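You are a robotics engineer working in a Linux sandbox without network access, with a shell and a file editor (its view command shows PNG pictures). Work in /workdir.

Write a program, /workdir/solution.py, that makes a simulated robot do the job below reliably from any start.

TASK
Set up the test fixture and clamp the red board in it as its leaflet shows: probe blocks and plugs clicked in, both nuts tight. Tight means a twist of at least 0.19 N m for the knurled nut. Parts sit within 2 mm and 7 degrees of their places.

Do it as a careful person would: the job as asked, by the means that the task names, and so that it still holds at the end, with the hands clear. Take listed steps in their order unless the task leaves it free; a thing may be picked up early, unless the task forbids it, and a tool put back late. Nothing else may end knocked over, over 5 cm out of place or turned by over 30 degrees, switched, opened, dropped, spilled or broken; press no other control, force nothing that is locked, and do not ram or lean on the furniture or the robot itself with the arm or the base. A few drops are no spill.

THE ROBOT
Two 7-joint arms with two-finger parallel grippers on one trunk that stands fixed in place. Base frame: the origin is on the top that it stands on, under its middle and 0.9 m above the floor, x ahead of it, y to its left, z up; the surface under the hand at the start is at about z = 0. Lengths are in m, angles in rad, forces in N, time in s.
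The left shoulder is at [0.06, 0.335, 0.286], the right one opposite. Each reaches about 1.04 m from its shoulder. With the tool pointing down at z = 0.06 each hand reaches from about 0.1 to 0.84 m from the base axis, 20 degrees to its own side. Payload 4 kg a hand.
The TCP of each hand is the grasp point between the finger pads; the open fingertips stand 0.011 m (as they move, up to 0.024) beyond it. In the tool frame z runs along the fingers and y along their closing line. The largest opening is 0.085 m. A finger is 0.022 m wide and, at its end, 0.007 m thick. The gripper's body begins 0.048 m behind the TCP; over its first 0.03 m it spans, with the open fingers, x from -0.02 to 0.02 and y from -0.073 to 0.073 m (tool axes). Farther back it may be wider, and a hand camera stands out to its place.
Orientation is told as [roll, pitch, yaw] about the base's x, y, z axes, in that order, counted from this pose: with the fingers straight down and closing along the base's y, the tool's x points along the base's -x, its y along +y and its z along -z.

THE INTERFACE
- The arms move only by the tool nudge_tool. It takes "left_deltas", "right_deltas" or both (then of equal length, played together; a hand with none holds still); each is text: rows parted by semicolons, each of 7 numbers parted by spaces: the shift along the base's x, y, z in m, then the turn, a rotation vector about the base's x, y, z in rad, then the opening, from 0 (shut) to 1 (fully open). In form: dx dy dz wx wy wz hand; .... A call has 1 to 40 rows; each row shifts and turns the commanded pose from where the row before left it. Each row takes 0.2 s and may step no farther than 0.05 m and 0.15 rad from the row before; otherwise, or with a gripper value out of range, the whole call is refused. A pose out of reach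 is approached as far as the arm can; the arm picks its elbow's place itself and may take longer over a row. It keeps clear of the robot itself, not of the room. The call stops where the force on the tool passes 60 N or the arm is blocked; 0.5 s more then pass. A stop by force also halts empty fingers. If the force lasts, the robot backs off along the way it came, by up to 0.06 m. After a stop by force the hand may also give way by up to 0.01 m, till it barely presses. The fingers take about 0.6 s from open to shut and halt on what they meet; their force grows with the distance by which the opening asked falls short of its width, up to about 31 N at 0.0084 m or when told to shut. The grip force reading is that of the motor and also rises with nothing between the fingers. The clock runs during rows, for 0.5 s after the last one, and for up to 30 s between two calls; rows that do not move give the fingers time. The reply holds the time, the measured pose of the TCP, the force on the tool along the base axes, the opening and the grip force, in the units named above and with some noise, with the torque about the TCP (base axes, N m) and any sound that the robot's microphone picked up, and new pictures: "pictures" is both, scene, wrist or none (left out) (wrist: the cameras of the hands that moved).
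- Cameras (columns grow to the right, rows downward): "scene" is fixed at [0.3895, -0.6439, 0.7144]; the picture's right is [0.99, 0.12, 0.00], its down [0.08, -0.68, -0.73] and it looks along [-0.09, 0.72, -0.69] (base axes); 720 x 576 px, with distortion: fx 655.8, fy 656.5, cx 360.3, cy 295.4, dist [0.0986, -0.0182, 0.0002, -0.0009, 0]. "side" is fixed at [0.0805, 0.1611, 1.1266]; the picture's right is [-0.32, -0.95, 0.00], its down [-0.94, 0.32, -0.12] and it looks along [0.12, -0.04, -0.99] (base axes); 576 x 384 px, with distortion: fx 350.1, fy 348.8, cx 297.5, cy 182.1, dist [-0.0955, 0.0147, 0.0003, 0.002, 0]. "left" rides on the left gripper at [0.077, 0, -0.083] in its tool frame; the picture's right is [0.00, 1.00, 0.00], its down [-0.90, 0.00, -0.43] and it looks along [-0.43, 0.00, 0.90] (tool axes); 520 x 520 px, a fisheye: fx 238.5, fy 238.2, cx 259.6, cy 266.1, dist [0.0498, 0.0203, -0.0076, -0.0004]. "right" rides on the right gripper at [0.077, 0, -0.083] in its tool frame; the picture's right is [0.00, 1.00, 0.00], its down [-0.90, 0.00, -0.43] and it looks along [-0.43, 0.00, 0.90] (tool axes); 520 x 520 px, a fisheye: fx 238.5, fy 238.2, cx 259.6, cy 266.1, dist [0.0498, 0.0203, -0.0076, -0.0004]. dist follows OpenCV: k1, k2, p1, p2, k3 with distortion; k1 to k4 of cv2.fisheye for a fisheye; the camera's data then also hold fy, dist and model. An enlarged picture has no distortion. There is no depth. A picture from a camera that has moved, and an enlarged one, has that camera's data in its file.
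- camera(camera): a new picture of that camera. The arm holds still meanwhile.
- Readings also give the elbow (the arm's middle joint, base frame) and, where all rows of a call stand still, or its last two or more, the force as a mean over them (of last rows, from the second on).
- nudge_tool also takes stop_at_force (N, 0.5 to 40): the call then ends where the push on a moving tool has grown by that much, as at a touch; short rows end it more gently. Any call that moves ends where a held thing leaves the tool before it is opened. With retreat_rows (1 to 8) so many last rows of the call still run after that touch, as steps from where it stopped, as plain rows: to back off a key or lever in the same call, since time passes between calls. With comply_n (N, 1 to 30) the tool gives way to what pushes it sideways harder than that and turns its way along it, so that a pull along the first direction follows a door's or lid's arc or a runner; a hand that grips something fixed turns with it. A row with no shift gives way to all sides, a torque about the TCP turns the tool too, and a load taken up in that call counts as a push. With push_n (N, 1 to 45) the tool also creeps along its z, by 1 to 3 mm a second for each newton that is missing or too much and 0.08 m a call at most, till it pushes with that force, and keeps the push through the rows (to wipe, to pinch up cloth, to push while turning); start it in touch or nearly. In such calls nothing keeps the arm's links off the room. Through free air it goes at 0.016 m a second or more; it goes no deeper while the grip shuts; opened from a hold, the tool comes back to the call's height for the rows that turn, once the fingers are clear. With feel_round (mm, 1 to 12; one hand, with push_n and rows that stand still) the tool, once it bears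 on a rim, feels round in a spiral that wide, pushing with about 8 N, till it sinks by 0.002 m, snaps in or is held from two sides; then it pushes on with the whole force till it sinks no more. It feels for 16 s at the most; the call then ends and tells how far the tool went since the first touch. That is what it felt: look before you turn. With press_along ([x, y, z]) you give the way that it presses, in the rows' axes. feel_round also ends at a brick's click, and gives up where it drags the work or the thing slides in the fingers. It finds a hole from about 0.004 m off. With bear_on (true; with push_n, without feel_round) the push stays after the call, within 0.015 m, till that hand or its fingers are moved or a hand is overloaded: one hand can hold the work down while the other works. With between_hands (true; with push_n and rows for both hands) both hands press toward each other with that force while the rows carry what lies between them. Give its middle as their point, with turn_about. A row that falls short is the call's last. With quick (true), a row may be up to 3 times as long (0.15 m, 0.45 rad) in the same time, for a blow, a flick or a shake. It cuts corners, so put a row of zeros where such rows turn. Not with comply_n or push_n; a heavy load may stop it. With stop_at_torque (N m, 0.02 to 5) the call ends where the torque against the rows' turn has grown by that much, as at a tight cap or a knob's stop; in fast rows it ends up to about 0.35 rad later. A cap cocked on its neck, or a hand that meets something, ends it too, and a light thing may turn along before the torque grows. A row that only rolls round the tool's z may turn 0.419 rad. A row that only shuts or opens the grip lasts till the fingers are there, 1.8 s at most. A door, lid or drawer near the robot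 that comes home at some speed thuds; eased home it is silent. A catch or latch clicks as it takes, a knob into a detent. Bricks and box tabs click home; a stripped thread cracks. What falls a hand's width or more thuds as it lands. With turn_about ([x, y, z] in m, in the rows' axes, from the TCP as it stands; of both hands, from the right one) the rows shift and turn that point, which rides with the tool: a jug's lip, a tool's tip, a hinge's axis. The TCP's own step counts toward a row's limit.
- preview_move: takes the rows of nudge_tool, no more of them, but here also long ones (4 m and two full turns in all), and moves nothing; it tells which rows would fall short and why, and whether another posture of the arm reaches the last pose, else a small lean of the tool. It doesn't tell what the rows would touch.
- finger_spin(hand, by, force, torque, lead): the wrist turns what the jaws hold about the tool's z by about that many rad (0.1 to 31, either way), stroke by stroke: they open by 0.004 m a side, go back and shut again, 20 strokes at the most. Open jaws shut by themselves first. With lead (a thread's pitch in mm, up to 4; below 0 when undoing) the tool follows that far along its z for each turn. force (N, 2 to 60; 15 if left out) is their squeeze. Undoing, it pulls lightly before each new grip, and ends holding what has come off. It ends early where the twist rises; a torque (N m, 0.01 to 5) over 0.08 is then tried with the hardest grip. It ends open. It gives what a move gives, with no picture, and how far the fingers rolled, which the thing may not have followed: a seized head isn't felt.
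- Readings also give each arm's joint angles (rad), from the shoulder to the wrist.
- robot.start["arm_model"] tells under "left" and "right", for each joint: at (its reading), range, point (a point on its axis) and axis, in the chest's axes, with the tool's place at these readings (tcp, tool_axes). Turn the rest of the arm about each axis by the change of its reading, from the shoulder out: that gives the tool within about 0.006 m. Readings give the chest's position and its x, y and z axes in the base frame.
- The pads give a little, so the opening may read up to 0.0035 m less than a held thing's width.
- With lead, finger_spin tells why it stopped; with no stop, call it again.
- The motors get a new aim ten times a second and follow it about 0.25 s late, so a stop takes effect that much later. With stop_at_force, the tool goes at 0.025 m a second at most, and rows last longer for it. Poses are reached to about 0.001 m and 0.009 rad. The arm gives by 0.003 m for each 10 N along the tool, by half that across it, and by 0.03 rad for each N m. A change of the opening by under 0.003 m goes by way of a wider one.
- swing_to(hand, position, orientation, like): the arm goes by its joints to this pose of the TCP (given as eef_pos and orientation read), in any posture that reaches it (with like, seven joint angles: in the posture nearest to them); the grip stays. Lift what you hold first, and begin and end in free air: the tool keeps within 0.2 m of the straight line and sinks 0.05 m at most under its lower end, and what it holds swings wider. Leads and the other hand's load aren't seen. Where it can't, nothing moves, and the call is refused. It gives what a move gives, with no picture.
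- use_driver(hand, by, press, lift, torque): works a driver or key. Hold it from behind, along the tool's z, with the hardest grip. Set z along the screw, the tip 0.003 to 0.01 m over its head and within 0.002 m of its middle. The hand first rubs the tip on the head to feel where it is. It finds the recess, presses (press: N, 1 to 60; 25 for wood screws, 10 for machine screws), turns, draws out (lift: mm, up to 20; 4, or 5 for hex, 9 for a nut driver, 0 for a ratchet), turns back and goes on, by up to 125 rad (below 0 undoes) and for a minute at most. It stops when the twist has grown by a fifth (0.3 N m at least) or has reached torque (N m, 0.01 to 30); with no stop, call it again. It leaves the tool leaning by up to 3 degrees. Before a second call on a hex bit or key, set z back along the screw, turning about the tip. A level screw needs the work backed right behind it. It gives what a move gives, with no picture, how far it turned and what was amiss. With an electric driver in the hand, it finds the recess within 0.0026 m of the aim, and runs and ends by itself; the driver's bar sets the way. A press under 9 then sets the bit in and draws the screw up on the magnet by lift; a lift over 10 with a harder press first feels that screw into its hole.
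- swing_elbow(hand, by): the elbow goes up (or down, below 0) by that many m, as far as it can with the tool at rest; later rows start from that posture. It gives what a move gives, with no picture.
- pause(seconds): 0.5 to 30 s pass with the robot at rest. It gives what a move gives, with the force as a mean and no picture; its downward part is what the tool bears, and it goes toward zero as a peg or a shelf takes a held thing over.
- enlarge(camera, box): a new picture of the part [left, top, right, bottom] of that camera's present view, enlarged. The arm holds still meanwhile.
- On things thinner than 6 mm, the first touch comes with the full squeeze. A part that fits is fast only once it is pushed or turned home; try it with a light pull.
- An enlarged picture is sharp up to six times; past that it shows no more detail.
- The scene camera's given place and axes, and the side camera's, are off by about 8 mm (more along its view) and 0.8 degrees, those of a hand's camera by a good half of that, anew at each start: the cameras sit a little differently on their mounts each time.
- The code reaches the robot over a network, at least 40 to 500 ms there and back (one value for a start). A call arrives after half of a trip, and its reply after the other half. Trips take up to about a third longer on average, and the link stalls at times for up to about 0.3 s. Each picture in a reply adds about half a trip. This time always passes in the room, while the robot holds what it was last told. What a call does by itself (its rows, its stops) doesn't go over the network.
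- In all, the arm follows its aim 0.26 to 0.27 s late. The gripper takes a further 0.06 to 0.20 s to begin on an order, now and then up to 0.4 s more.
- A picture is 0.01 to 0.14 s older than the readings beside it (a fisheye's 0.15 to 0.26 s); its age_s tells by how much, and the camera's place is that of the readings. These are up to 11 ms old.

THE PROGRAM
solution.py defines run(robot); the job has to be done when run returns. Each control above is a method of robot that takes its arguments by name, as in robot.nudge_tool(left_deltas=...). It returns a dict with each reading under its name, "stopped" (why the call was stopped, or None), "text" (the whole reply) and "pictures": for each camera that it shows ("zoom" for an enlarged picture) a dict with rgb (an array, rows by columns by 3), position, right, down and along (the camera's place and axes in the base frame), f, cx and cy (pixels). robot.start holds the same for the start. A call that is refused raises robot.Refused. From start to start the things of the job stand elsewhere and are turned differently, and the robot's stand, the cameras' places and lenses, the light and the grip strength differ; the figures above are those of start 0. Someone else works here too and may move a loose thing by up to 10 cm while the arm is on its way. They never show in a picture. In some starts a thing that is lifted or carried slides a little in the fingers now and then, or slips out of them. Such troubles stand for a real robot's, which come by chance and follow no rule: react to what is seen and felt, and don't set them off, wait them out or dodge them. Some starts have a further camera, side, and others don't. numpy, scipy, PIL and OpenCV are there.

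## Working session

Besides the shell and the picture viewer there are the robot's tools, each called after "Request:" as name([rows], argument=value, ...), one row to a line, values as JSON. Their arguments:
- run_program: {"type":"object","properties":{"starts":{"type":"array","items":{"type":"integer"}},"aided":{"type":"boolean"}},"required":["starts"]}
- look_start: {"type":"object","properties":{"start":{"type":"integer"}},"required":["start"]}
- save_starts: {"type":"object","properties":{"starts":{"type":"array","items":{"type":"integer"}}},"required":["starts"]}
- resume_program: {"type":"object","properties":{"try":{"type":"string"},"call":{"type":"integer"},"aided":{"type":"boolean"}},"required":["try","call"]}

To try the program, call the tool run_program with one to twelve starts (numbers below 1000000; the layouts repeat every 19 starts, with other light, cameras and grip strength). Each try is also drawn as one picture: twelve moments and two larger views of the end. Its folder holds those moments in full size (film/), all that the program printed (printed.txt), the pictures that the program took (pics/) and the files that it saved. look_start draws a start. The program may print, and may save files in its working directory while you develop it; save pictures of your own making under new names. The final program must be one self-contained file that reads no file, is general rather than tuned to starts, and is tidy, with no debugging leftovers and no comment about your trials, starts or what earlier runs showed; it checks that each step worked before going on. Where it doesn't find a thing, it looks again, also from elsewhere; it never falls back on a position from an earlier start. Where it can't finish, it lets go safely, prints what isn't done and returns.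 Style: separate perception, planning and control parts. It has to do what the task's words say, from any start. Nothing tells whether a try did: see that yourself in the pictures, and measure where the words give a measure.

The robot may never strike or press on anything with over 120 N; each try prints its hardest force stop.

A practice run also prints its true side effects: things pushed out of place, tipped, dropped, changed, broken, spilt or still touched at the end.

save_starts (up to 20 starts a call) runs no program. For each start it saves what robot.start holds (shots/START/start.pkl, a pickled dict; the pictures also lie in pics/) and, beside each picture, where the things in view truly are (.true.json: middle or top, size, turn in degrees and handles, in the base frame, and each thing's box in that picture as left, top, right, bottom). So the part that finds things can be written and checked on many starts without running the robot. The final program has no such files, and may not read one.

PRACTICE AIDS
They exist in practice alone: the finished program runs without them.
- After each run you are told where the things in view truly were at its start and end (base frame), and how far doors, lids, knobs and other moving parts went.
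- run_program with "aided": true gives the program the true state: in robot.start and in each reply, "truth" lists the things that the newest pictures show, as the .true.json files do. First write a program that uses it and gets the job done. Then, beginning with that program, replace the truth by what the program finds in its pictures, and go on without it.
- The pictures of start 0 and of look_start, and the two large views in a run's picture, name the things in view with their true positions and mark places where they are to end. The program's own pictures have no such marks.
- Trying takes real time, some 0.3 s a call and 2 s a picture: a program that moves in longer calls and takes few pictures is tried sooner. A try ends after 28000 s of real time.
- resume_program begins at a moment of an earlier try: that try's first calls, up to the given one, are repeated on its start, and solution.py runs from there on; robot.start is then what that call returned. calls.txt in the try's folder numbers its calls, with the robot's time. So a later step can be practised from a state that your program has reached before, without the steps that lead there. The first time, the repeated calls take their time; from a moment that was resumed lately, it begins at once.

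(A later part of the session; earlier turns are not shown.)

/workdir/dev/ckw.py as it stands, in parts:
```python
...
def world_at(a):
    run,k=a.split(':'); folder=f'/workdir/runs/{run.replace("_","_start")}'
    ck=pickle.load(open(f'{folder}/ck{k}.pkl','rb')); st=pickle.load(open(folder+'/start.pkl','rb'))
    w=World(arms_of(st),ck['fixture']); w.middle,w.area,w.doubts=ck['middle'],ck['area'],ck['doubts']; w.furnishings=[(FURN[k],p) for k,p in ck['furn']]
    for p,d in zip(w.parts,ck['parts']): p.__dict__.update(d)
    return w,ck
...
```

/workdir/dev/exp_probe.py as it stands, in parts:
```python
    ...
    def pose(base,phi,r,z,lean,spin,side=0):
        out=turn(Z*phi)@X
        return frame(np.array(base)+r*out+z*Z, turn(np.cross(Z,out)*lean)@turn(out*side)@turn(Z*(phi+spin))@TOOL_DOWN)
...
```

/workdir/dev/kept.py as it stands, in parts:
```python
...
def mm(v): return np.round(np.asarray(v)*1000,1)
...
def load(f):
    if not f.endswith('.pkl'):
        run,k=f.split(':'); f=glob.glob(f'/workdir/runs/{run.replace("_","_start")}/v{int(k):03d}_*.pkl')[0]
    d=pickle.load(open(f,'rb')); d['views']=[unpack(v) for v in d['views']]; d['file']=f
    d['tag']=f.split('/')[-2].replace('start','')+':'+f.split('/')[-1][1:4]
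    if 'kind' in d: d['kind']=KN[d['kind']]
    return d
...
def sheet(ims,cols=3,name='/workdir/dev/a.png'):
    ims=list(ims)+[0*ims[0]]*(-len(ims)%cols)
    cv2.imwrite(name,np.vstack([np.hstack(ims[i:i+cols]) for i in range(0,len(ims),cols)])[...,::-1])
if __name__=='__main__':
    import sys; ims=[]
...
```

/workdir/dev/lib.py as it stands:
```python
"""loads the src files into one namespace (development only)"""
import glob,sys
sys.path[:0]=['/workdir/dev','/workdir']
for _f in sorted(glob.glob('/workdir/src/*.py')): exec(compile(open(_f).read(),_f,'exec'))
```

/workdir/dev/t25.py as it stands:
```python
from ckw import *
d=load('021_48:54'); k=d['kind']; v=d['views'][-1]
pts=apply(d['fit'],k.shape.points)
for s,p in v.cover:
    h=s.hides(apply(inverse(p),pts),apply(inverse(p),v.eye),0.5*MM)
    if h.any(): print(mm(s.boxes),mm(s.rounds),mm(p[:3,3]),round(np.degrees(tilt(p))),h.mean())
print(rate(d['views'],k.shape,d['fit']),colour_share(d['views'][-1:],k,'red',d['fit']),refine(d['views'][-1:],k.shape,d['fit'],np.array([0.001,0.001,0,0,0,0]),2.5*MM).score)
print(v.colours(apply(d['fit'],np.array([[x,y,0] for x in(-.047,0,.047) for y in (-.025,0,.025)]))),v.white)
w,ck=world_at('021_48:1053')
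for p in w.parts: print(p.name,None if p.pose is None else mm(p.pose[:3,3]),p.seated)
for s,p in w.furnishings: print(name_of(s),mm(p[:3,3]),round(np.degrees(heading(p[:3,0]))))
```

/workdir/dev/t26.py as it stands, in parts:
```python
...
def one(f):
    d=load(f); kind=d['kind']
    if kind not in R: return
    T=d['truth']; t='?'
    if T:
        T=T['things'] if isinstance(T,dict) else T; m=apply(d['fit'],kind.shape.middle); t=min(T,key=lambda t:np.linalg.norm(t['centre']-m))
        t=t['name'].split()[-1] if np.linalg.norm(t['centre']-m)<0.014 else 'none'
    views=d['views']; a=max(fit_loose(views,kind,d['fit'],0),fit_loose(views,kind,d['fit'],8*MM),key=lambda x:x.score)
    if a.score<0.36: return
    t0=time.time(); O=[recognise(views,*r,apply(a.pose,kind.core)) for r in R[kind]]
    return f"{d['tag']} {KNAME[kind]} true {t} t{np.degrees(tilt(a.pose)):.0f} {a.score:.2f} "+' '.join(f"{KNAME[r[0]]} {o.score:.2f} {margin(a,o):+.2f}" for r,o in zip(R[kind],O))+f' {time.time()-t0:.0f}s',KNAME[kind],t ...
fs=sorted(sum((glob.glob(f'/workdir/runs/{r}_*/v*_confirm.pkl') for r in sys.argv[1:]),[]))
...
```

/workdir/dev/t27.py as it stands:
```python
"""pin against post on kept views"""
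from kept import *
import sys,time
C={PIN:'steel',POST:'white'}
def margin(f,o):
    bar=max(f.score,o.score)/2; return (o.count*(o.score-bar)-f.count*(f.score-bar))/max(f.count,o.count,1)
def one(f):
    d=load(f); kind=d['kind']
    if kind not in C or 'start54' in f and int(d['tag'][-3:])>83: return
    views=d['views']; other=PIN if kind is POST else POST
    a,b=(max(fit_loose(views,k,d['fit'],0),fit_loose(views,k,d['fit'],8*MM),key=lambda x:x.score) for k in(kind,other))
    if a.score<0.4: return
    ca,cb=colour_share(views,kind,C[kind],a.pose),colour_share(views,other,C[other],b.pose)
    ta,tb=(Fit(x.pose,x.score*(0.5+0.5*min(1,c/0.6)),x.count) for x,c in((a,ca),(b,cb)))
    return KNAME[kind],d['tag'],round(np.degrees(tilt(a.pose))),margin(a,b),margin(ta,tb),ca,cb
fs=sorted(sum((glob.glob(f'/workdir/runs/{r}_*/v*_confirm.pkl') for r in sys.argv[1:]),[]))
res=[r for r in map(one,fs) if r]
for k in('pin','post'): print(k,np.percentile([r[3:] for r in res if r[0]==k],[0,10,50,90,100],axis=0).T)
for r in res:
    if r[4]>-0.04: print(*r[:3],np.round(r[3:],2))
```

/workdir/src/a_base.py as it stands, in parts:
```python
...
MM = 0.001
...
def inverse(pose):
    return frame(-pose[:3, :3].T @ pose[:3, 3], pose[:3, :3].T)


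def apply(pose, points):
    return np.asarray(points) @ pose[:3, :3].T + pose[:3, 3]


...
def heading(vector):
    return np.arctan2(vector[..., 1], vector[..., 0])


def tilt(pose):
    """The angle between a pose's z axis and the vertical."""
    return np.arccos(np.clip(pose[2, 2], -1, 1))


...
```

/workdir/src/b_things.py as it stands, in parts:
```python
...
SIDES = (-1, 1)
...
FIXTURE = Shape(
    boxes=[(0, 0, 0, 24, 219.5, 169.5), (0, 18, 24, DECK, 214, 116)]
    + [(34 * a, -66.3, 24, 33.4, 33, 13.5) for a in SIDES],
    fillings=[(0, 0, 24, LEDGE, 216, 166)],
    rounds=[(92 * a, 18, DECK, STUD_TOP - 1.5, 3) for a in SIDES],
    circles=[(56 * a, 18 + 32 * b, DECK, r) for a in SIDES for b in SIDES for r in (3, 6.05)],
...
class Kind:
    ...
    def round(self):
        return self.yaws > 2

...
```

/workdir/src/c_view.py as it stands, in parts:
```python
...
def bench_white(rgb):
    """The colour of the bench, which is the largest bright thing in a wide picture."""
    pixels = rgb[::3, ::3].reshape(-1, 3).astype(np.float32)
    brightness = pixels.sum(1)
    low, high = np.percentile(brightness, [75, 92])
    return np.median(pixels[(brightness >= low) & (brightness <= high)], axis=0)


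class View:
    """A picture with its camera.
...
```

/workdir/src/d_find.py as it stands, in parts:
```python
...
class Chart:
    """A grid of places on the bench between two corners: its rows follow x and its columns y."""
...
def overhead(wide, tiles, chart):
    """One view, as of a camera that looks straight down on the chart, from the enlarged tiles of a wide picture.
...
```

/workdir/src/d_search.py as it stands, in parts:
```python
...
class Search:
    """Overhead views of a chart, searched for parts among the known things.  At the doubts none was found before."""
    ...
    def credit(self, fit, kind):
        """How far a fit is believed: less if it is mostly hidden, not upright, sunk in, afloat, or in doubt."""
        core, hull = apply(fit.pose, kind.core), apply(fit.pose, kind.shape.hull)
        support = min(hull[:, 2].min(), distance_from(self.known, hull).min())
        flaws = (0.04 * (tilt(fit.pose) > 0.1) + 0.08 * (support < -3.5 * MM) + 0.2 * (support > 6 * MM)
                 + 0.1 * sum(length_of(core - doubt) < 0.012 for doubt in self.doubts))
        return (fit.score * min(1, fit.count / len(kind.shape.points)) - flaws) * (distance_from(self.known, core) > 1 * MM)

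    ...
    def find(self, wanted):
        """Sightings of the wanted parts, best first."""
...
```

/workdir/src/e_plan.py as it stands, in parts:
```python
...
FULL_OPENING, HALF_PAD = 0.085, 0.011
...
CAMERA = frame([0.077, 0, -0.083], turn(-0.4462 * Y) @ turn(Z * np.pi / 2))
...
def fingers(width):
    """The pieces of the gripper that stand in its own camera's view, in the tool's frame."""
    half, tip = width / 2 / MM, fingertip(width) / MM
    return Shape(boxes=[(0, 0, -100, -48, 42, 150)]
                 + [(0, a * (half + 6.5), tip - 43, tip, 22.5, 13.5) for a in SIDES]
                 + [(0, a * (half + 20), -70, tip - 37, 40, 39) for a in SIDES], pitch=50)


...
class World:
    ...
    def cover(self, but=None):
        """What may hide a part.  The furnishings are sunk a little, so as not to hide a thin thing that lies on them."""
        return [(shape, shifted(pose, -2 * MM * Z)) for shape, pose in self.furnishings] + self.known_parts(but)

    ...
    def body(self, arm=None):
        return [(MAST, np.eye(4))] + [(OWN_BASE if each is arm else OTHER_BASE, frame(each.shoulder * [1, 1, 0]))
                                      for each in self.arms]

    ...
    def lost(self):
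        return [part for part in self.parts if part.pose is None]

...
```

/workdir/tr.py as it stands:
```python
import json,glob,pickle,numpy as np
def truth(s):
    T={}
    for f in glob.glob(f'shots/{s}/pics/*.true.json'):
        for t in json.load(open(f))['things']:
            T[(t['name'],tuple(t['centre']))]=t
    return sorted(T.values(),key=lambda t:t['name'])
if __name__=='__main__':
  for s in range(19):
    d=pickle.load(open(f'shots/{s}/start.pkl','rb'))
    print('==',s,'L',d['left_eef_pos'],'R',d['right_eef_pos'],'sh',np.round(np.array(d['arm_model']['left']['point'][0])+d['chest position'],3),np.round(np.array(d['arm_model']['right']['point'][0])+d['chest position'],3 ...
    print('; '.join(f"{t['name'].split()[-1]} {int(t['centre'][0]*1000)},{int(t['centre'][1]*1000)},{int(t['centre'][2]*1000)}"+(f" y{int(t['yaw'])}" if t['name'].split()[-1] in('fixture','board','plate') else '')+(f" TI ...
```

Request:
run_program(starts=[114,117,118,123,125,126,127,132], aided=true)

```text
start 114: the program ran to its end; ended at 2808 s after 1103 calls; force stops 0; side effects: none; picture: runs/025_start114/film.png
truly, at the start (base frame, m): test fixture middle [0.362, 0.13, 0.047], turned -90.0 degrees; locating pin middle [0.187, 0.433, 0.016], turned 60.0 degrees; support post middle [0.52, 0.1, 0.012], turned -79.0 degrees; stop sleeve middle [0.211, 0.211, 0.02], turned 11.0 degrees; locating pin middle [0.522, 0.25, 0.016], turned 171.0 degrees; support post middle [0.122, 0.143, 0.012], turned 179.0 degrees; stop sleeve middle [0.577, 0.427, 0.02], turned -85.0 degrees; sensor board middle [0.162, -0.025, 0.013], turned -114.0 degrees; pressure plate middle [0.418, -0.168, 0.026], turned -104.0 degrees; probe block middle [0.499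, 0.059, 0.012], turned -79.0 degrees; probe block middle [0.242, 0.089, 0.012], turned -4.0 degrees; probe block middle [0.213, 0.147, 0.012], turned -152.0 degrees; probe block middle [0.079, 0.244, 0.012], turned 33.0 degrees; knurled nut middle [0.491, 0.311, 0.008], turned 101.0 degrees; knurled nut middle [0.401, 0.398, 0.021], turned -65.0 degrees; coding plug middle [0.093, -0.25, 0.016], turned 29.0 degrees
truly, at the end (base frame, m): test fixture middle [0.362, 0.13, 0.047], turned -90.0 degrees; locating pin middle [0.412, 0.074, 0.043], turned -13.0 degrees; support post middle [0.412, 0.186, 0.039], turned -79.0 degrees; stop sleeve middle [0.38, 0.222, 0.056], turned -11.0 degrees; locating pin middle [0.348, 0.186, 0.043], turned 150.0 degrees; support post middle [0.348, 0.074, 0.039], turned 150.0 degrees; stop sleeve middle [0.381, 0.038, 0.056], turned -154.0 degrees; sensor board middle [0.38, 0.13, 0.059], turned -90.0 degrees; pressure plate middle [0.38, 0.131, 0.08], turned -89.0 degrees; probe block middle [0.399, 0.154, 0.04], turned -90.0 degrees; probe block middle [0.399, 0.106, 0.04], turned -89.0 degrees; probe block middle [0.361, 0.154, 0.04], turned -90.0 degrees; probe block middle [0.361, 0.106, 0.04], turned 90.0 degrees; knurled nut middle [0.38, 0.038, 0.091], turned 55.0 degrees; knurled nut middle [0.379, 0.222, 0.091], turned -117.0 degrees; coding plug middle [0.295, 0.163, 0.044], turned -90.0 degrees
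Done: the board is clamped in the fixture.

start 117: the program ran to its end; ended at 1769 s after 1147 calls; force stops 0; side effects: none; picture: runs/025_start117/film.png
truly, at the start (base frame, m): test fixture middle [0.321, 0.224, 0.047], turned 15.0 degrees; locating pin middle [0.474, 0.247, 0.016], turned 139.0 degrees; support post middle [0.141, 0.508, 0.012], turned -160.0 degrees; stop sleeve middle [0.463, 0.568, 0.02], turned 126.0 degrees; locating pin middle [0.498, 0.47, 0.016], turned -170.0 degrees; support post middle [0.478, 0.354, 0.012], turned 180.0 degrees; stop sleeve middle [0.148, 0.262, 0.02], turned 5.0 degrees; sensor board middle [0.26, 0.009, 0.02], turned 108.0 degrees; pressure plate middle [0.504, -0.103, 0.026], turned -176.0 degrees; probe block middle [0.512, 0.54, 0.012], turned 135.0 degrees; probe block middle [0.364, 0.36, 0.012], turned -173.0 degrees; probe block middle [0.347, 0.561, 0.012], turned -128.0 degrees; probe block middle [0.494, 0.301, 0.012], turned 54.0 degrees; knurled nut middle [0.23, 0.477, 0.008], turned 109.0 degrees; knurled nut middle [0.376, 0.5, 0.021], turned -133.0 degrees; coding plug middle [0.092, -0.107, 0.016], turned -103.0 degrees
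truly, at the end (base frame, m): test fixture middle [0.321, 0.224, 0.047], turned 15.0 degrees; locating pin middle [0.27, 0.195, 0.043], turned 172.0 degrees; support post middle [0.254, 0.257, 0.039], turned 109.0 degrees; stop sleeve middle [0.463, 0.568, 0.02], turned 126.0 degrees; locating pin middle [0.362, 0.287, 0.043], turned 63.0 degrees; support post middle [0.379, 0.224, 0.039], turned 164.0 degrees; stop sleeve middle [0.148, 0.262, 0.02], turned 5.0 degrees; sensor board middle [0.306, 0.161, 0.046], turned 42.0 degrees; pressure plate middle [0.504, -0.103, 0.026], turned -176.0 degrees; probe block middle [0.288, 0.253, 0.04], turned 15.0 degrees; probe block middle [0.334, 0.265, 0.04], turned -165.0 degrees; probe block middle [0.298, 0.216, 0.04], turned -165.0 degrees; probe block middle [0.344, 0.229, 0.04], turned -165.0 degrees; knurled nut middle [0.23, 0.477, 0.008], turned 109.0 degrees; knurled nut middle [0.376, 0.5, 0.021], turned -133.0 degrees; coding plug middle [0.092, -0.107, 0.016], turned -103.0 degrees
Stopped (red board: it was not found).
Not done: red board, left stop sleeve, right stop sleeve, pressure plate, left knurled nut, right knurled nut, purple plug, white plug.

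start 118: the program ran to its end; ended at 2517 s after 855 calls; force stops 0; side effects: none; picture: runs/025_start118/film.png
truly, at the start (base frame, m): test fixture middle [0.362, 0.13, 0.047], turned -90.0 degrees; locating pin middle [0.552, 0.444, 0.016], turned 101.0 degrees; support post middle [0.23, 0.191, 0.012], turned -48.0 degrees; stop sleeve middle [0.281, 0.453, 0.02], turned 20.0 degrees; locating pin middle [0.568, 0.331, 0.016], turned 96.0 degrees; support post middle [0.482, 0.08, 0.012], turned 113.0 degrees; stop sleeve middle [0.355, -0.034, 0.02], turned 53.0 degrees; sensor board middle [0.16, -0.015, 0.007], turned -97.0 degrees; pressure plate middle [0.476, -0.12, 0.026], turned 81.0 degrees; probe block middle [0.187, 0.437, 0.012], turned 90.0 degrees; probe block middle [0.523, 0.343, 0.012], turned 95.0 degrees; probe block middle [0.201, 0.281, 0.012], turned -121.0 degrees; probe block middle [0.092, 0.186, 0.012], turned 87.0 degrees; knurled nut middle [0.447, 0.365, 0.021], turned 60.0 degrees; knurled nut middle [0.188, 0.102, 0.008], turned -32.0 degrees; coding plug middle [0.168, -0.156, 0.016], turned -35.0 degrees
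truly, at the end (base frame, m): test fixture middle [0.362, 0.13, 0.047], turned -90.0 degrees; locating pin middle [0.348, 0.186, 0.043], turned 56.0 degrees; stop sleeve middle [0.38, 0.038, 0.056], turned -57.0 degrees; locating pin middle [0.412, 0.074, 0.043], turned 74.0 degrees; support post middle [0.412, 0.186, 0.039], turned -125.0 degrees; stop sleeve middle [0.38, 0.222, 0.056], turned 68.0 degrees; sensor board middle [0.381, 0.131, 0.059], turned -90.0 degrees; pressure plate middle [0.381, 0.13, 0.08], turned 90.0 degrees; probe block middle [0.399, 0.154, 0.04], turned 90.0 degrees; probe block middle [0.399, 0.106, 0.04], turned 90.0 degrees; probe block middle [0.361, 0.154, 0.04], turned -90.0 degrees; probe block middle [0.361, 0.106, 0.04], turned 90.0 degrees; knurled nut middle [0.38, 0.038, 0.091], turned -140.0 degrees; knurled nut middle [0.38, 0.222, 0.091], turned -77.0 degrees; coding plug middle [0.296, 0.164, 0.044], turned 90.0 degrees; loopback plug middle [0.296, 0.096, 0.044], turned 90.0 degrees
Done: the board is clamped in the fixture.

start 123: the program ran to its end; ended at 1462 s after 601 calls; force stops 0; side effects: none; picture: runs/025_start123/film.png
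truly, at the start (base frame, m): test fixture middle [0.362, 0.13, 0.047], turned -90.0 degrees; locating pin middle [0.176, 0.197, 0.016], turned -36.0 degrees; support post middle [0.133, 0.244, 0.012], turned -60.0 degrees; stop sleeve middle [0.232, 0.123, 0.02], turned 145.0 degrees; locating pin middle [0.26, 0.473, 0.016], turned -123.0 degrees; support post middle [0.406, 0.254, 0.006], turned 2.0 degrees; stop sleeve middle [0.483, 0.208, 0.02], turned 7.0 degrees; sensor board middle [0.229, -0.068, 0.016], turned 15.0 degrees; pressure plate middle [0.426, -0.165, 0.026], turned -97.0 degrees; probe block middle [0.157, 0.336, 0.012], turned 14.0 degrees; probe block middle [0.184, 0.41, 0.012], turned 147.0 degrees; probe block middle [0.485, 0.041, 0.012], turned -108.0 degrees; probe block middle [0.495, 0.372, 0.012], turned 48.0 degrees; knurled nut middle [0.174, 0.141, 0.008], turned -95.0 degrees; knurled nut middle [0.234, 0.269, 0.008], turned 160.0 degrees; coding plug middle [0.268, -0.275, 0.016], turned 157.0 degrees
truly, at the end (base frame, m): test fixture middle [0.362, 0.13, 0.047], turned -90.0 degrees; locating pin middle [0.348, 0.186, 0.043], turned -50.0 degrees; support post middle [0.412, 0.186, 0.039], turned -29.0 degrees; stop sleeve middle [0.38, 0.038, 0.056], turned 102.0 degrees; locating pin middle [0.412, 0.074, 0.043], turned 133.0 degrees; support post middle [0.348, 0.074, 0.039], turned 43.0 degrees; stop sleeve middle [0.38, 0.223, 0.056], turned -32.0 degrees; sensor board middle [0.38, 0.13, 0.059], turned -90.0 degrees; pressure plate middle [0.38, 0.13, 0.08], turned -90.0 degrees; probe block middle [0.399, 0.154, 0.04], turned -90.0 degrees; probe block middle [0.399, 0.106, 0.04], turned 90.0 degrees; probe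 block middle [0.361, 0.154, 0.04], turned -90.0 degrees; probe block middle [0.361, 0.106, 0.04], turned 90.0 degrees; knurled nut middle [0.38, 0.038, 0.091], turned -144.0 degrees; knurled nut middle [0.38, 0.222, 0.091], turned 120.0 degrees; coding plug middle [0.296, 0.164, 0.044], turned -90.0 degrees
Done: the board is clamped in the fixture.

start 125: the program ran to its end; ended at 1404 s after 503 calls; force stops 0; side effects: none; picture: runs/025_start125/film.png
truly, at the start (base frame, m): test fixture middle [0.312, 0.08, 0.047], turned -90.0 degrees; locating pin middle [0.187, 0.104, 0.016], turned 148.0 degrees; support post middle [0.094, 0.091, 0.012], turned 10.0 degrees; stop sleeve middle [0.446, 0.186, 0.02], turned -167.0 degrees; locating pin middle [0.172, 0.201, 0.016], turned 51.0 degrees; support post middle [0.213, 0.218, 0.012], turned -146.0 degrees; stop sleeve middle [0.286, 0.226, 0.02], turned 174.0 degrees; sensor board middle [0.215, -0.158, 0.02], turned -90.0 degrees; pressure plate middle [0.478, -0.211, 0.026], turned -28.0 degrees; probe block middle [0.521, 0.374, 0.012], turned -150.0 degrees; probe block middle [0.464, 0.271, 0.012], turned 145.0 degrees; probe block middle [0.136, 0.286, 0.012], turned 173.0 degrees; probe block middle [0.187, 0.146, 0.012], turned 55.0 degrees; knurled nut middle [0.442, 0.119, 0.008], turned 63.0 degrees; knurled nut middle [0.129, 0.164, 0.008], turned 42.0 degrees; coding plug middle [0.098, -0.156, 0.016], turned 51.0 degrees
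truly, at the end (base frame, m): test fixture middle [0.312, 0.08, 0.047], turned -90.0 degrees; locating pin middle [0.298, 0.136, 0.043], turned 133.0 degrees; support post middle [0.298, 0.024, 0.039], turned 71.0 degrees; stop sleeve middle [0.33, -0.011, 0.056], turned -168.0 degrees; locating pin middle [0.362, 0.024, 0.043], turned 74.0 degrees; support post middle [0.362, 0.136, 0.039], turned -161.0 degrees; stop sleeve middle [0.33, 0.172, 0.056], turned 149.0 degrees; sensor board middle [0.33, 0.08, 0.059], turned -90.0 degrees; pressure plate middle [0.33, 0.081, 0.08], turned -90.0 degrees; probe block middle [0.349, 0.104, 0.04], turned 90.0 degrees; probe block middle [0.349, 0.056, 0.04], turned 90.0 degrees; probe block middle [0.311, 0.104, 0.04], turned 89.0 degrees; probe block middle [0.311, 0.056, 0.04], turned 90.0 degrees; knurled nut middle [0.33, -0.012, 0.091], turned 37.0 degrees; knurled nut middle [0.33, 0.172, 0.091], turned 0.0 degrees; coding plug middle [0.246, 0.114, 0.044], turned -90.0 degrees
Done: the board is clamped in the fixture.

start 126: the program ran to its end; ended at 1461 s after 706 calls; force stops 0; side effects: none; picture: runs/025_start126/film.png
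truly, at the start (base frame, m): test fixture middle [0.362, 0.13, 0.047], turned -90.0 degrees; locating pin middle [0.539, 0.138, 0.016], turned -147.0 degrees; support post middle [0.543, 0.197, 0.012], turned 1.0 degrees; stop sleeve middle [0.219, 0.238, 0.02], turned 22.0 degrees; locating pin middle [0.183, 0.301, 0.016], turned -24.0 degrees; support post middle [0.537, 0.234, 0.012], turned -155.0 degrees; stop sleeve middle [0.493, 0.119, 0.02], turned 146.0 degrees; sensor board middle [0.211, -0.098, 0.02], turned 104.0 degrees; pressure plate middle [0.441, -0.141, 0.026], turned 102.0 degrees; probe block middle [0.17, 0.256, 0.012], turned 178.0 degrees; probe block middle [0.499, 0.28, 0.012], turned -57.0 degrees; probe block middle [0.229, 0.097, 0.012], turned -154.0 degrees; probe block middle [0.187, 0.166, 0.012], turned -24.0 degrees; knurled nut middle [0.266, 0.332, 0.021], turned -58.0 degrees; knurled nut middle [0.387, 0.426, 0.021], turned 20.0 degrees; coding plug middle [0.219, 0.008, 0.016], turned 18.0 degrees
truly, at the end (base frame, m): test fixture middle [0.362, 0.13, 0.047], turned -90.0 degrees; locating pin middle [0.349, 0.186, 0.043], turned -131.0 degrees; support post middle [0.349, 0.074, 0.039], turned 2.0 degrees; stop sleeve middle [0.38, 0.038, 0.056], turned -9.0 degrees; locating pin middle [0.413, 0.074, 0.043], turned 78.0 degrees; support post middle [0.412, 0.186, 0.039], turned -22.0 degrees; stop sleeve middle [0.38, 0.222, 0.056], turned 165.0 degrees; sensor board middle [0.381, 0.13, 0.059], turned -90.0 degrees; pressure plate middle [0.38, 0.13, 0.08], turned 90.0 degrees; probe block middle [0.399, 0.154, 0.04], turned 90.0 degrees; probe block middle [0.399, 0.106, 0.04], turned -90.0 degrees; probe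 block middle [0.361, 0.154, 0.04], turned -90.0 degrees; probe block middle [0.361, 0.106, 0.04], turned -89.0 degrees; knurled nut middle [0.38, 0.038, 0.091], turned -115.0 degrees; knurled nut middle [0.38, 0.222, 0.091], turned 117.0 degrees; coding plug middle [0.296, 0.164, 0.044], turned 91.0 degrees
Done: the board is clamped in the fixture.

start 127: the program ran to its end; ended at 927 s after 918 calls; force stops 0; side effects: wj probe yellow on the floor; picture: runs/025_start127/film.png
truly, at the start (base frame, m): test fixture middle [0.362, 0.23, 0.047], turned -90.0 degrees; locating pin middle [0.479, 0.306, 0.016], turned -70.0 degrees; support post middle [0.146, 0.326, 0.012], turned 98.0 degrees; stop sleeve middle [0.513, 0.374, 0.02], turned 92.0 degrees; locating pin middle [0.128, 0.241, 0.016], turned -101.0 degrees; support post middle [0.25, 0.301, 0.012], turned -90.0 degrees; stop sleeve middle [0.21, 0.258, 0.02], turned 133.0 degrees; sensor board middle [0.146, 0.101, 0.007], turned 12.0 degrees; pressure plate middle [0.449, -0.039, 0.026], turned -90.0 degrees; probe block middle [0.497, 0.5, 0.012], turned 174.0 degrees; probe block middle [0.516, 0.544, 0.012], turned -71.0 degrees; probe block middle [0.227, 0.212, 0.012], turned 83.0 degrees; probe block middle [0.267, 0.561, 0.012], turned -132.0 degrees; knurled nut middle [0.172, 0.517, 0.008], turned -63.0 degrees; knurled nut middle [0.208, 0.415, 0.008], turned -30.0 degrees; coding plug middle [0.121, -0.169, 0.016], turned -91.0 degrees
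truly, at the end (base frame, m): test fixture middle [0.362, 0.23, 0.047], turned -90.0 degrees; locating pin middle [0.479, 0.306, 0.016], turned -70.0 degrees; support post middle [0.146, 0.326, 0.012], turned 98.0 degrees; stop sleeve middle [0.555, 0.327, 0.02], turned -133.0 degrees; locating pin middle [0.128, 0.241, 0.016], turned -101.0 degrees; support post middle [0.25, 0.301, 0.012], turned -90.0 degrees; stop sleeve middle [0.21, 0.258, 0.02], turned 133.0 degrees; sensor board middle [0.146, 0.101, 0.007], turned 12.0 degrees; pressure plate middle [0.449, -0.039, 0.026], turned -90.0 degrees; probe block middle [0.399, 0.254, 0.04], turned 90.0 degrees; probe block middle [-0.139, 0.519, -0.888], turned -160.0 degrees; probe block middle [0.227, 0.212, 0.012], turned 83.0 degrees; probe block middle [0.267, 0.561, 0.012], turned -132.0 degrees; knurled nut middle [0.172, 0.517, 0.008], turned -63.0 degrees; knurled nut middle [0.208, 0.415, 0.008], turned -30.0 degrees; coding plug middle [0.121, -0.169, 0.016], turned -91.0 degrees
Stopped (yellow probe block: it was not found).
Not done: yellow probe block, blue probe block, orange probe block, front locating pin, back locating pin, back support post, front support post, red board, left stop sleeve, right stop sleeve, pressure plate, left knurled nut, right knurled nut, purple plug, white plug.

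start 132: the program ran to its end; ended at 3156 s after 1426 calls; force stops 0; side effects: none; picture: runs/025_start132/film.png
truly, at the start (base frame, m): test fixture middle [0.262, 0.43, 0.047], turned -90.0 degrees; locating pin middle [0.352, 0.782, 0.016], turned 98.0 degrees; support post middle [0.155, 0.772, 0.012], turned 72.0 degrees; stop sleeve middle [0.099, 0.749, 0.02], turned 158.0 degrees; locating pin middle [0.221, 0.767, 0.016], turned -57.0 degrees; support post middle [0.252, 0.261, 0.012], turned 53.0 degrees; stop sleeve middle [0.037, 0.645, 0.02], turned -61.0 degrees; sensor board middle [0.068, 0.477, 0.007], turned 173.0 degrees; pressure plate middle [0.323, 0.111, 0.026], turned -84.0 degrees; probe block middle [0.047, 0.706, 0.012], turned -113.0 degrees; probe block middle [0.375, 0.437, 0.012], turned 109.0 degrees; probe block middle [0.089, 0.682, 0.012], turned 95.0 degrees; probe block middle [0.118, 0.613, 0.012], turned 110.0 degrees; knurled nut middle [0.304, 0.682, 0.021], turned -177.0 degrees; knurled nut middle [0.275, 0.783, 0.008], turned 160.0 degrees; coding plug middle [0.231, 0.017, 0.016], turned 89.0 degrees
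truly, at the end (base frame, m): test fixture middle [0.261, 0.425, 0.047], turned -90.0 degrees; locating pin middle [0.31, 0.369, 0.043], turned -78.0 degrees; support post middle [0.311, 0.481, 0.039], turned 23.0 degrees; stop sleeve middle [0.279, 0.518, 0.056], turned -76.0 degrees; locating pin middle [0.247, 0.482, 0.043], turned -71.0 degrees; support post middle [0.247, 0.369, 0.039], turned 83.0 degrees; stop sleeve middle [0.278, 0.334, 0.056], turned -149.0 degrees; sensor board middle [0.279, 0.426, 0.059], turned -90.0 degrees; pressure plate middle [0.279, 0.425, 0.08], turned 90.0 degrees; probe block middle [0.298, 0.449, 0.04], turned -90.0 degrees; probe block middle [0.298, 0.401, 0.04], turned -90.0 degrees; probe block middle [0.26, 0.449, 0.04], turned -90.0 degrees; probe block middle [0.26, 0.401, 0.04], turned 90.0 degrees; knurled nut middle [0.278, 0.333, 0.091], turned -138.0 degrees; knurled nut middle [0.279, 0.517, 0.091], turned 99.0 degrees; coding plug middle [0.195, 0.46, 0.044], turned 90.0 degrees
Done: the board is clamped in the fixture.
```

```bash
cd /workdir && python3 dev/show.py 025_start127 100 175 | cut -c1-200 | head -30; echo; python3 dev/show.py 025_start117 'TROUBLE|DROP|STAGE|None|END|NOTE|board' | cut -c1-130 | sed 's/ real [0-9]*//g; s/ short 0//g' | head -50
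```

```text
== 025_start127
[100 138s] took w 15.9 of 15.8 [-0.6 0 0.7]
[102 143s] fixture v002 0.78 242 [-0.3 -0.7 0.2] [0 0 -0.]
[103 143s] held v003 0.83 66 [-0.6 0.1 0] [0. 0.5 0] true[-0.3 -0.5 0.4] t1
[107 149s] l 5 push25 f [398.8 252.7 62.6] F [-5.0, 4.6, 27.4] w 0.0159 heard: snap
[107 149s] drive True heights [11.1 0.5 -0.3] moved [-0.2 0.2 -11.4] [-0.1 0.1 0]
[110 152s] fixture v004 0.88 142 [0.3 0.1 0.2] [0 0 -0.]
[110 152s] seated? v005 0.91 80 [0 -0.1 0] [0.1 0 0.1] true[-1. 0.2 0] t0
[110 152s] SEATED red probe block
[110 152s] PLAN yellow probe block L seat 0.22 lean 0 0 w 15.8 short 0 real 440
[114 158s] confirm v006 0.84 [-0.5 0 0] [0 0 -0.1] at [516.7 544. 11.6] tilt 0 true[-0.7 0 0.4] t0
[117 162s] took w 16.1 of 15.8 [0.3 0 1.2]
[117 162s] DROP yellow probe block 7 15 [497.9 365.7 170.]
[118 165s] l 10 [467.1 293.1 169.2] F [-0.2, -0.1, -0.4] w 0.0282 heard: thud
[119 166s] l 1 [467.4 293.4 169.5] F [0.0, -0.4, 0.1] w 0.0 heard: thud
[119 166s] TROUBLE the left hand was stopped on its way
[139 187s] NOTE n 0 lost ['yellow probe block']
[139 187s] TROUBLE it was not found

== 025_start117
[70 72s] NOTE dark-plate:0.48 black-sleeve:0.27 n 17 lost []
[150 261s] DROP orange probe block 5 11 [465.3 218.4 100.]
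[152 265s] TROUBLE the left hand was stopped on its way
[179 294s] NOTE orange-block:0.62 n 1 lost []
[179 294s] PLAN orange probe block L STAGE 2.42 lean 45 45 w 29.7
[212 368s] TROUBLE it is not where it was
[230 396s] NOTE steel-pin:0.46 n 1 lost []
[230 396s] PLAN front locating pin R STAGE 0.1 lean 9 9 w 12.0
[238 419s] DROP front locating pin 9 12 [409.1 98.9 99.6]
[240 424s] TROUBLE the right hand was stopped on its way
[261 448s] NOTE steel-pin:0.45 n 1 lost []
[273 479s] TROUBLE it does not sit between the fingers as it should
[304 546s] DROP back locating pin 6 10 [411.1 326.7 135.]
[306 551s] TROUBLE the left hand was stopped on its way
[330 580s] NOTE steel-pin:0.41 n 1 lost []
[330 580s] PLAN back locating pin L STAGE 0.18 lean 9 9 w 12.0
[347 625s] TROUBLE there is no clear route for the left hand
[349 631s] PLAN back locating pin R STAGE 2.44 lean 27 63 w 12.0
[354 641s] PLAN back locating pin R STAGE 2.46 lean 27 63 w 12.0
[417 779s] PLAN red board R seat 0.27 lean 0 0 w 20.5
[426 800s] DROP red board 11 18 [303.4 164.8 170.]
[428 806s] TROUBLE the right hand was stopped on its way
[451 841s] NOTE n 0 lost ['red board']
[451 841s] TROUBLE it was not found
[496 890s] NOTE n 0 lost ['red board']
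[496 890s] TROUBLE it was not found
[553 953s] NOTE n 0 lost ['red board']
[553 953s] TROUBLE it was not found
[574 986s] NOTE n 0 lost ['red board']
[574 986s] TROUBLE it was not found
[616 1037s] NOTE n 0 lost ['red board']
[616 1037s] TROUBLE it was not found
[668 1094s] NOTE n 0 lost ['red board']
[668 1094s] TROUBLE it was not found
[690 1134s] NOTE n 0 lost ['red board']
[690 1134s] TROUBLE it was not found
[728 1177s] NOTE n 0 lost ['red board']
[728 1177s] TROUBLE it was not found
[775 1232s] NOTE n 0 lost ['red board']
[775 1232s] TROUBLE it was not found
[791 1262s] NOTE n 0 lost ['red board']
[791 1262s] TROUBLE it was not found
[825 1307s] NOTE n 0 lost ['red board']
[825 1307s] TROUBLE it was not found
[868 1358s] NOTE n 0 lost ['red board']
[868 1358s] TROUBLE it was not found
[886 1400s] NOTE n 0 lost ['red board']
[886 1400s] TROUBLE it was not found
[916 1440s] NOTE n 0 lost ['red board']
```

View /workdir/runs/025_start117/film.png

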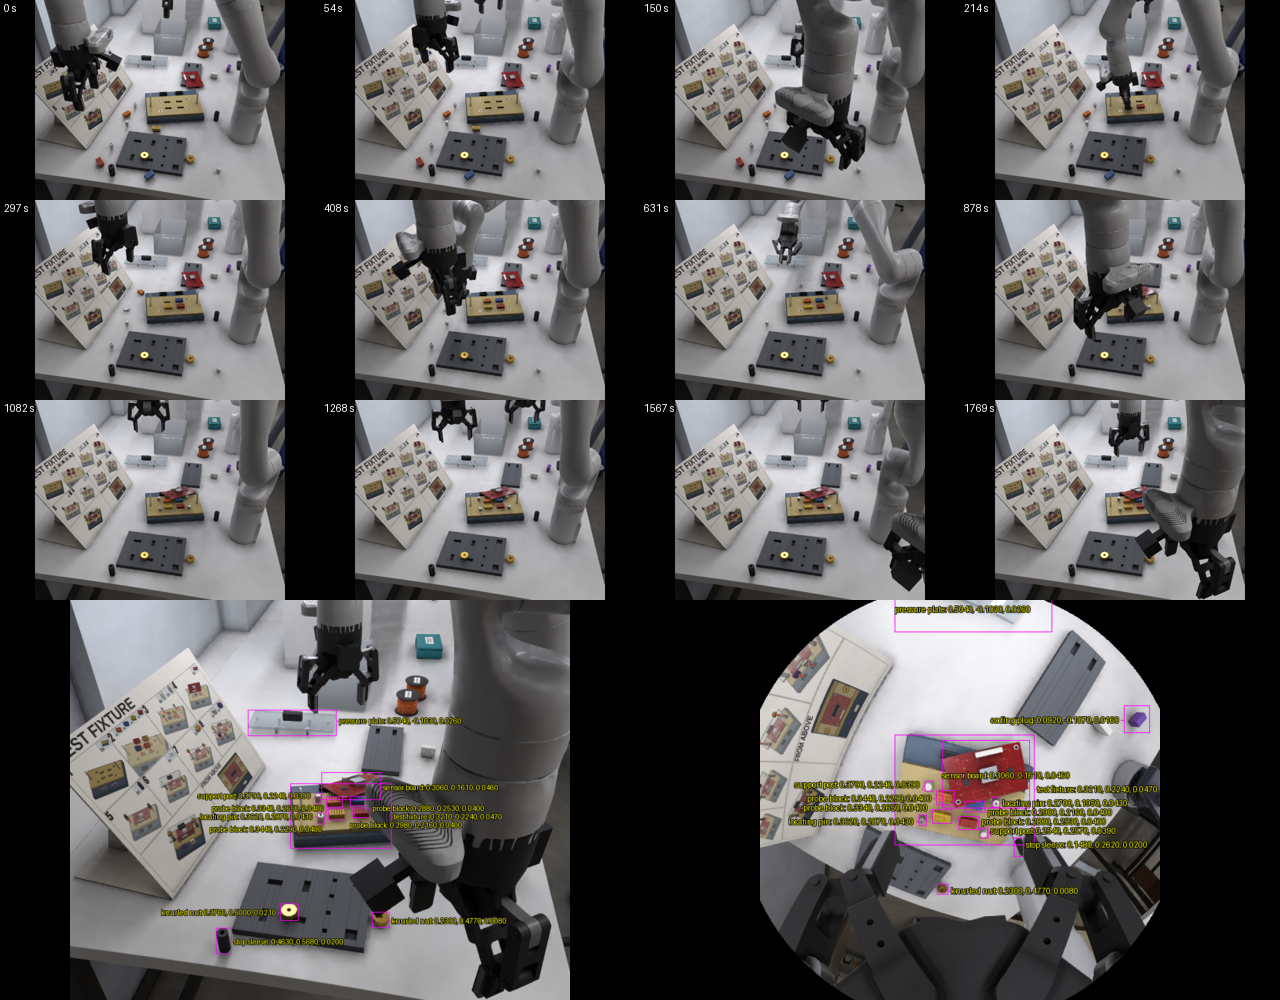

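```bash
cd /workdir/dev && head -3 t24.py t25.py t26.py t27.py svy.py | cut -c1-200; cat ckw.py; ls ../runs/025_start117/pics | sed -n '/^43[0-9]/p' | head; ls ../runs/025_start117/ck4*.pkl
```

```text
==> t24.py <==
from t23 import *
import cProfile,pstats
w,poses=world(1); job=DryJob(w,poses); p=w.parts[0]; p.pose=p.kind.shape.resting(ON_HEAD,0.42,0.338)

==> t25.py <==
from ckw import *
d=load('021_48:54'); k=d['kind']; v=d['views'][-1]
pts=apply(d['fit'],k.shape.points)

==> t26.py <==
"""rival statistics on kept views"""
from kept import *
import sys,time

==> t27.py <==
"""pin against post on kept views"""
from kept import *
import sys,time

==> svy.py <==
"""loads collected survey pictures (development only)"""
from lib import *
import pickle,glob,time
"""worlds from checkpoints (development only)"""
from kept import *
FURN=[LEAFLET,BIN,SPOOL,LARGE_TRAY,SMALL_TRAY,LEAFLET_STAND,BENCH]
def arms_of(st):
    out=[]
    for side in('left','right'):
        a,b=st['arm_model'][side]['point'][:2]; out.append(Arm(np.array(st['chest position'])+[a[0],a[1],b[2]]))
    return out
def world_at(a):
    run,k=a.split(':'); folder=f'/workdir/runs/{run.replace("_","_start")}'
    ck=pickle.load(open(f'{folder}/ck{k}.pkl','rb')); st=pickle.load(open(folder+'/start.pkl','rb'))
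    w=World(arms_of(st),ck['fixture']); w.middle,w.area,w.doubts=ck['middle'],ck['area'],ck['doubts']; w.furnishings=[(FURN[k],p) for k,p in ck['furn']]
    for p,d in zip(w.parts,ck['parts']): p.__dict__.update(d)
    return w,ck
def name_of(shape):
    return next((k for k,v in globals().items() if v is shape and k.isupper()),None) or next((k for k,v in KN.items() if v.shape is shape),'?')
def worst(arm,poses,balls,solids):
    r=[(arm.room(poses,balls,[s]),name_of(s[0])) for s in solids]; f,n=min(r,key=lambda x:x[0].min()); return f"{n} {f.min():.2f}@{f.argmin()}/{len(poses)}"
431_zoom.json
431_zoom.png
436_zoom.json
436_zoom.png
437_zoom.json
437_zoom.png
../runs/025_start117/ck401.pkl
../runs/025_start117/ck417.pkl
../runs/025_start117/ck429.pkl
../runs/025_start117/ck451.pkl
../runs/025_start117/ck496.pkl
```

```bash
cd /workdir/dev && ls ../runs/025_start117/pics | wc -l; ls ../runs/025_start117/pics | grep png | tr '\n' ' ' | tail -c 900; echo; sed -n 429,452p ../runs/025_start117/calls.txt | awk '{printf "%s:%s ",$1,$4}'; cat ../runs/025_start117/pics/431_zoom.json | head -c 700; cat svy.py | head -40
```

```text
1574
2_zoom.png 913_zoom.png 914_zoom.png 915_zoom.png 916_zoom.png 918_right.png 919_zoom.png 920_zoom.png 921_zoom.png 922_zoom.png 925_right.png 926_zoom.png 927_zoom.png 929_left.png 930_zoom.png 932_left.png 933_zoom.png 934_zoom.png 935_zoom.png 936_zoom.png 939_left.png 940_zoom.png 942_left.png 943_zoom.png 944_zoom.png 947_left.png 948_zoom.png 949_zoom.png 950_zoom.png 951_zoom.png 953_left.png 954_zoom.png 955_zoom.png 956_zoom.png 957_zoom.png 960_left.png 961_zoom.png 962_zoom.png 963_zoom.png 964_zoom.png 967_right.png 968_zoom.png 969_zoom.png 970_zoom.png 971_zoom.png 973_right.png 974_zoom.png 975_zoom.png 976_zoom.png 977_zoom.png 979_right.png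 980_zoom.png 981_zoom.png 982_zoom.png 983_zoom.png 984_zoom.png 985_zoom.png 987_left.png 988_zoom.png 989_zoom.png 990_zoom.png 991_zoom.png 992_zoom.png 993_zoom.png 995_left.png 996_zoom.png 997_zoom.png 998_zoom.png 999_zoom.png 
429:nudge_tool 430:nudge_tool 431:camera 432:enlarge 433:nudge_tool 434:camera 435:enlarge 436:nudge_tool 437:camera 438:enlarge 439:enlarge 440:enlarge 441:enlarge 442:nudge_tool 443:nudge_tool 444:camera 445:enlarge 446:enlarge 447:enlarge 448:enlarge 449:nudge_tool 450:camera 451:enlarge 452:nudge_tool {"position": [0.1748, 0.6035, 0.1443], "right": [0.9415, -0.3373, 0.0018], "down": [-0.2464, -0.6841, 0.6866], "along": [-0.2304, -0.6468, -0.727], "f": 1380.0, "cx": 302.8, "cy": 396.9, "age_s": 0.227}"""loads collected survey pictures (development only)"""
from lib import *
import pickle,glob,time
from tr import truth
np.set_printoptions(precision=2,suppress=True,linewidth=200)
def mm(v): return np.round(np.asarray(v)*1000,1)
def dpose(a,b): return f"{mm(a[:3,3]-b[:3,3])} {np.round(np.degrees(turn_vector(a[:3,:3]@b[:3,:3].T)),1)}"
def unpack(d):
    g=d['given']; pic=dict(position=g[:3,3],right=g[:3,0],down=g[:3,1],along=g[:3,2],f=d['focal'][0],fy=d['focal'][1],cx=d['centre'][0],cy=d['centre'][1],rgb=cv2.imdecode(d['png'],1))
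    if d['fisheye'] is not None: pic.update(model='fisheye',dist=d['fisheye'])
    return View(pic,cover=[(Shape(boxes=b/MM,rounds=r/MM,pitch=50),p) for b,r,p in d['cover']],white=d['white'])
def load(s):
    d=pickle.load(open(sorted(glob.glob(f'/workdir/runs/*_start{s}/survey.pkl'))[-1],'rb'))
    d['shots']=[(side,unpack(w),[unpack(t) for t in ts],unpack(f)) for side,w,ts,f in d['shots']]
    return d
def true_fixture(s):
    F=[t for t in truth(s%19) if 'fixture' in t['name']][0]; return frame([*F['centre'][:2],0],turn(Z*np.radians(F['yaw'])))
def prepared(s):
    import os
    f=f'/workdir/dev/prep/{s}.pkl'; d=load(s)
    if not os.path.exists(f):
        os.makedirs('/workdir/dev/prep',exist_ok=True)
        pickle.dump(calibrate([[x[3] for x in d['shots'] if x[0]==side] for side in('left','right')],d['fixture']),open(f,'wb'))
    mounts,d['fixture'],d['n']=pickle.load(open(f,'rb')); d['mounts']=mounts
    for side,w,ts,f in d['shots']:
        for v in (w,*ts,f): v.pose=v.given@mounts[side=='right']
    for x in d['shots']: x[1].white=bench_white(x[1].rgb)
    d['area']=WORK_AREA+d['fixture'][1,3]*Y
    return d
KN={'plug':PLUG,'nut':NUT,'pin':PIN,'plate':PLATE,'block':BLOCK,'board':BOARD,'sleeve':SLEEVE,'post':POST}
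def overheads(d): d['chart']=Chart(*d['area'],0.7*MM); return [overhead(x[1],x[2],d['chart']) for x in d['shots']]
KNAME={v:k for k,v in KN.items()}
def body_of(d): return [(MAST,np.eye(4))]+[(OTHER_BASE,frame(sh*[1,1,0])) for sh in d['shoulders']]
def judge(s,sightings):
    T=[t for t in truth(s%19) if 'fixture' not in t['name']]; out=[]; low=(9,''); plug=False
    for score,kind,colour,pose in sightings:
        m=apply(pose,kind.shape.middle); c=[t for t in T if np.linalg.norm(m[:2]-t['centre'][:2])<0.012]
        ok=c and KN[c[0]['name'].split()[-1]] is kind
        if ok:
            t=c[0]; T.remove(t); e=mm(m-t['centre']); dy=(np.degrees(heading(pose[:3,0]))-t['yaw']+180/kind.yaws)%(360/kind.yaws)-180/kind.yaws if not kind.round else 0
```

```bash
cd /workdir/dev && cat > srch.py <<'E'
"""replays a search from a try's pictures: srch.py 025_117:429 451"""
from ckw import *
import json,sys,os,time
def shots_of(a,end):
    run,k=a.split(':'); folder=f'/workdir/runs/{run.replace("_","_start")}'; w,ck=world_at(a)
    calls=[(int(l.split()[0]),l.split()[3]) for l in open(folder+'/calls.txt')]; calls=[c for c in calls if c[1] in('camera','enlarge')]
    pics=sorted((f for f in os.listdir(folder+'/pics') if f.endswith('png') and not f.startswith('000')),key=lambda f:int(f.split('_')[0]))
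    assert len(pics)==len(calls),(len(pics),len(calls))
    st=pickle.load(open(folder+'/start.pkl','rb')); shots=[]
    for (n,_),f in zip(calls,pics):
        if not int(k)<n<=end: continue
        j=json.load(open(f'{folder}/pics/{f[:-3]}json')); j['rgb']=cv2.imread(f'{folder}/pics/{f}')[...,::-1].copy()
        if 'zoom' not in f: side=f.split('_')[1][:-4]; mount=ck['hands'][side=='right']['mount']
        elif not shots: continue
        v=View(j,mount,w.body(),bench_white(st['pictures'][side]['rgb'])); v.cover.append((fingers(FULL_OPENING),v.given@inverse(CAMERA)))
        if 'zoom' not in f: v.white=bench_white(v.rgb); shots.append((side,v,[]))
        else: shots[-1][2].append(v)
    return w,shots
def search_of(a,end):
    w,shots=shots_of(a,end); part=w.lost()[0]; low,high=w.area; n=part.searches+1
    if part.place is not None and n%3: low,high=(np.clip(part.place+s*0.15*(n%3),low,high) for s in SIDES)
    chart=Chart(low,high,0.7*MM); views=[overhead(wd,t,chart) for _,wd,t in shots if t]
    return w,part,Search(views,chart,w.body()+w.cover()+[(FIXTURE,w.fixture)],w.doubts)
if __name__=='__main__':
    for arg in sys.argv[1:]:
        a,end=arg.rsplit(':',1); w,part,S=search_of(a,int(end)); print(arg,part.name,'place',mm(part.place),len(S.views)); t0=time.time()
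        import lib
        _rec=lib.recognise
        def rec(views,kind,colour,seed):
            f=_rec(views,kind,colour,seed); print('   seed',mm(seed),len(views),'fit',round(f.score,2),f.count,'/',len(kind.shape.points),mm(apply(f.pose,kind.shape.middle)),'tilt',round(np.degrees(tilt(f.pose))),'yaw',round(np.degrees(heading(f.pose[:3,0]))),'credit',round(S.credit(f,kind),2)); return f
        lib.recognise=rec; found=S.find([part]); lib.recognise=_rec
        print('  ->',[(round(s.belief,2),mm(apply(s.pose,part.kind.shape.middle))) for s in found],f'{time.time()-t0:.0f}s')
    sheet([cv2.resize(np.clip(v.rgb*(220/v.white),0,255).astype(np.uint8),(400,400)) for v in S.views][:6])
E
OMP_NUM_THREADS=1 python3 srch.py 025_117:451:496 025_117:429:451; python3 - <<'E'
import pickle,glob
d=pickle.load(open(sorted(glob.glob('/workdir/runs/025_start117/v*.pkl'))[-1],'rb')); T=d['truth']; T=T['things'] if isinstance(T,dict) else T
print([ {k:t[k] for k in('centre','tilt','yaw')} for t in T if 'board' in t['name']])
E
```

```text
025_117:451:496 red board place [310.2 200.1 169. ] 8
  -> [] 0s
025_117:429:451 red board place [310.2 200.1 169. ] 5
  -> [] 0s
[{'centre': [0.26, 0.009, 0.02], 'tilt': 0, 'yaw': 108.0}]
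```

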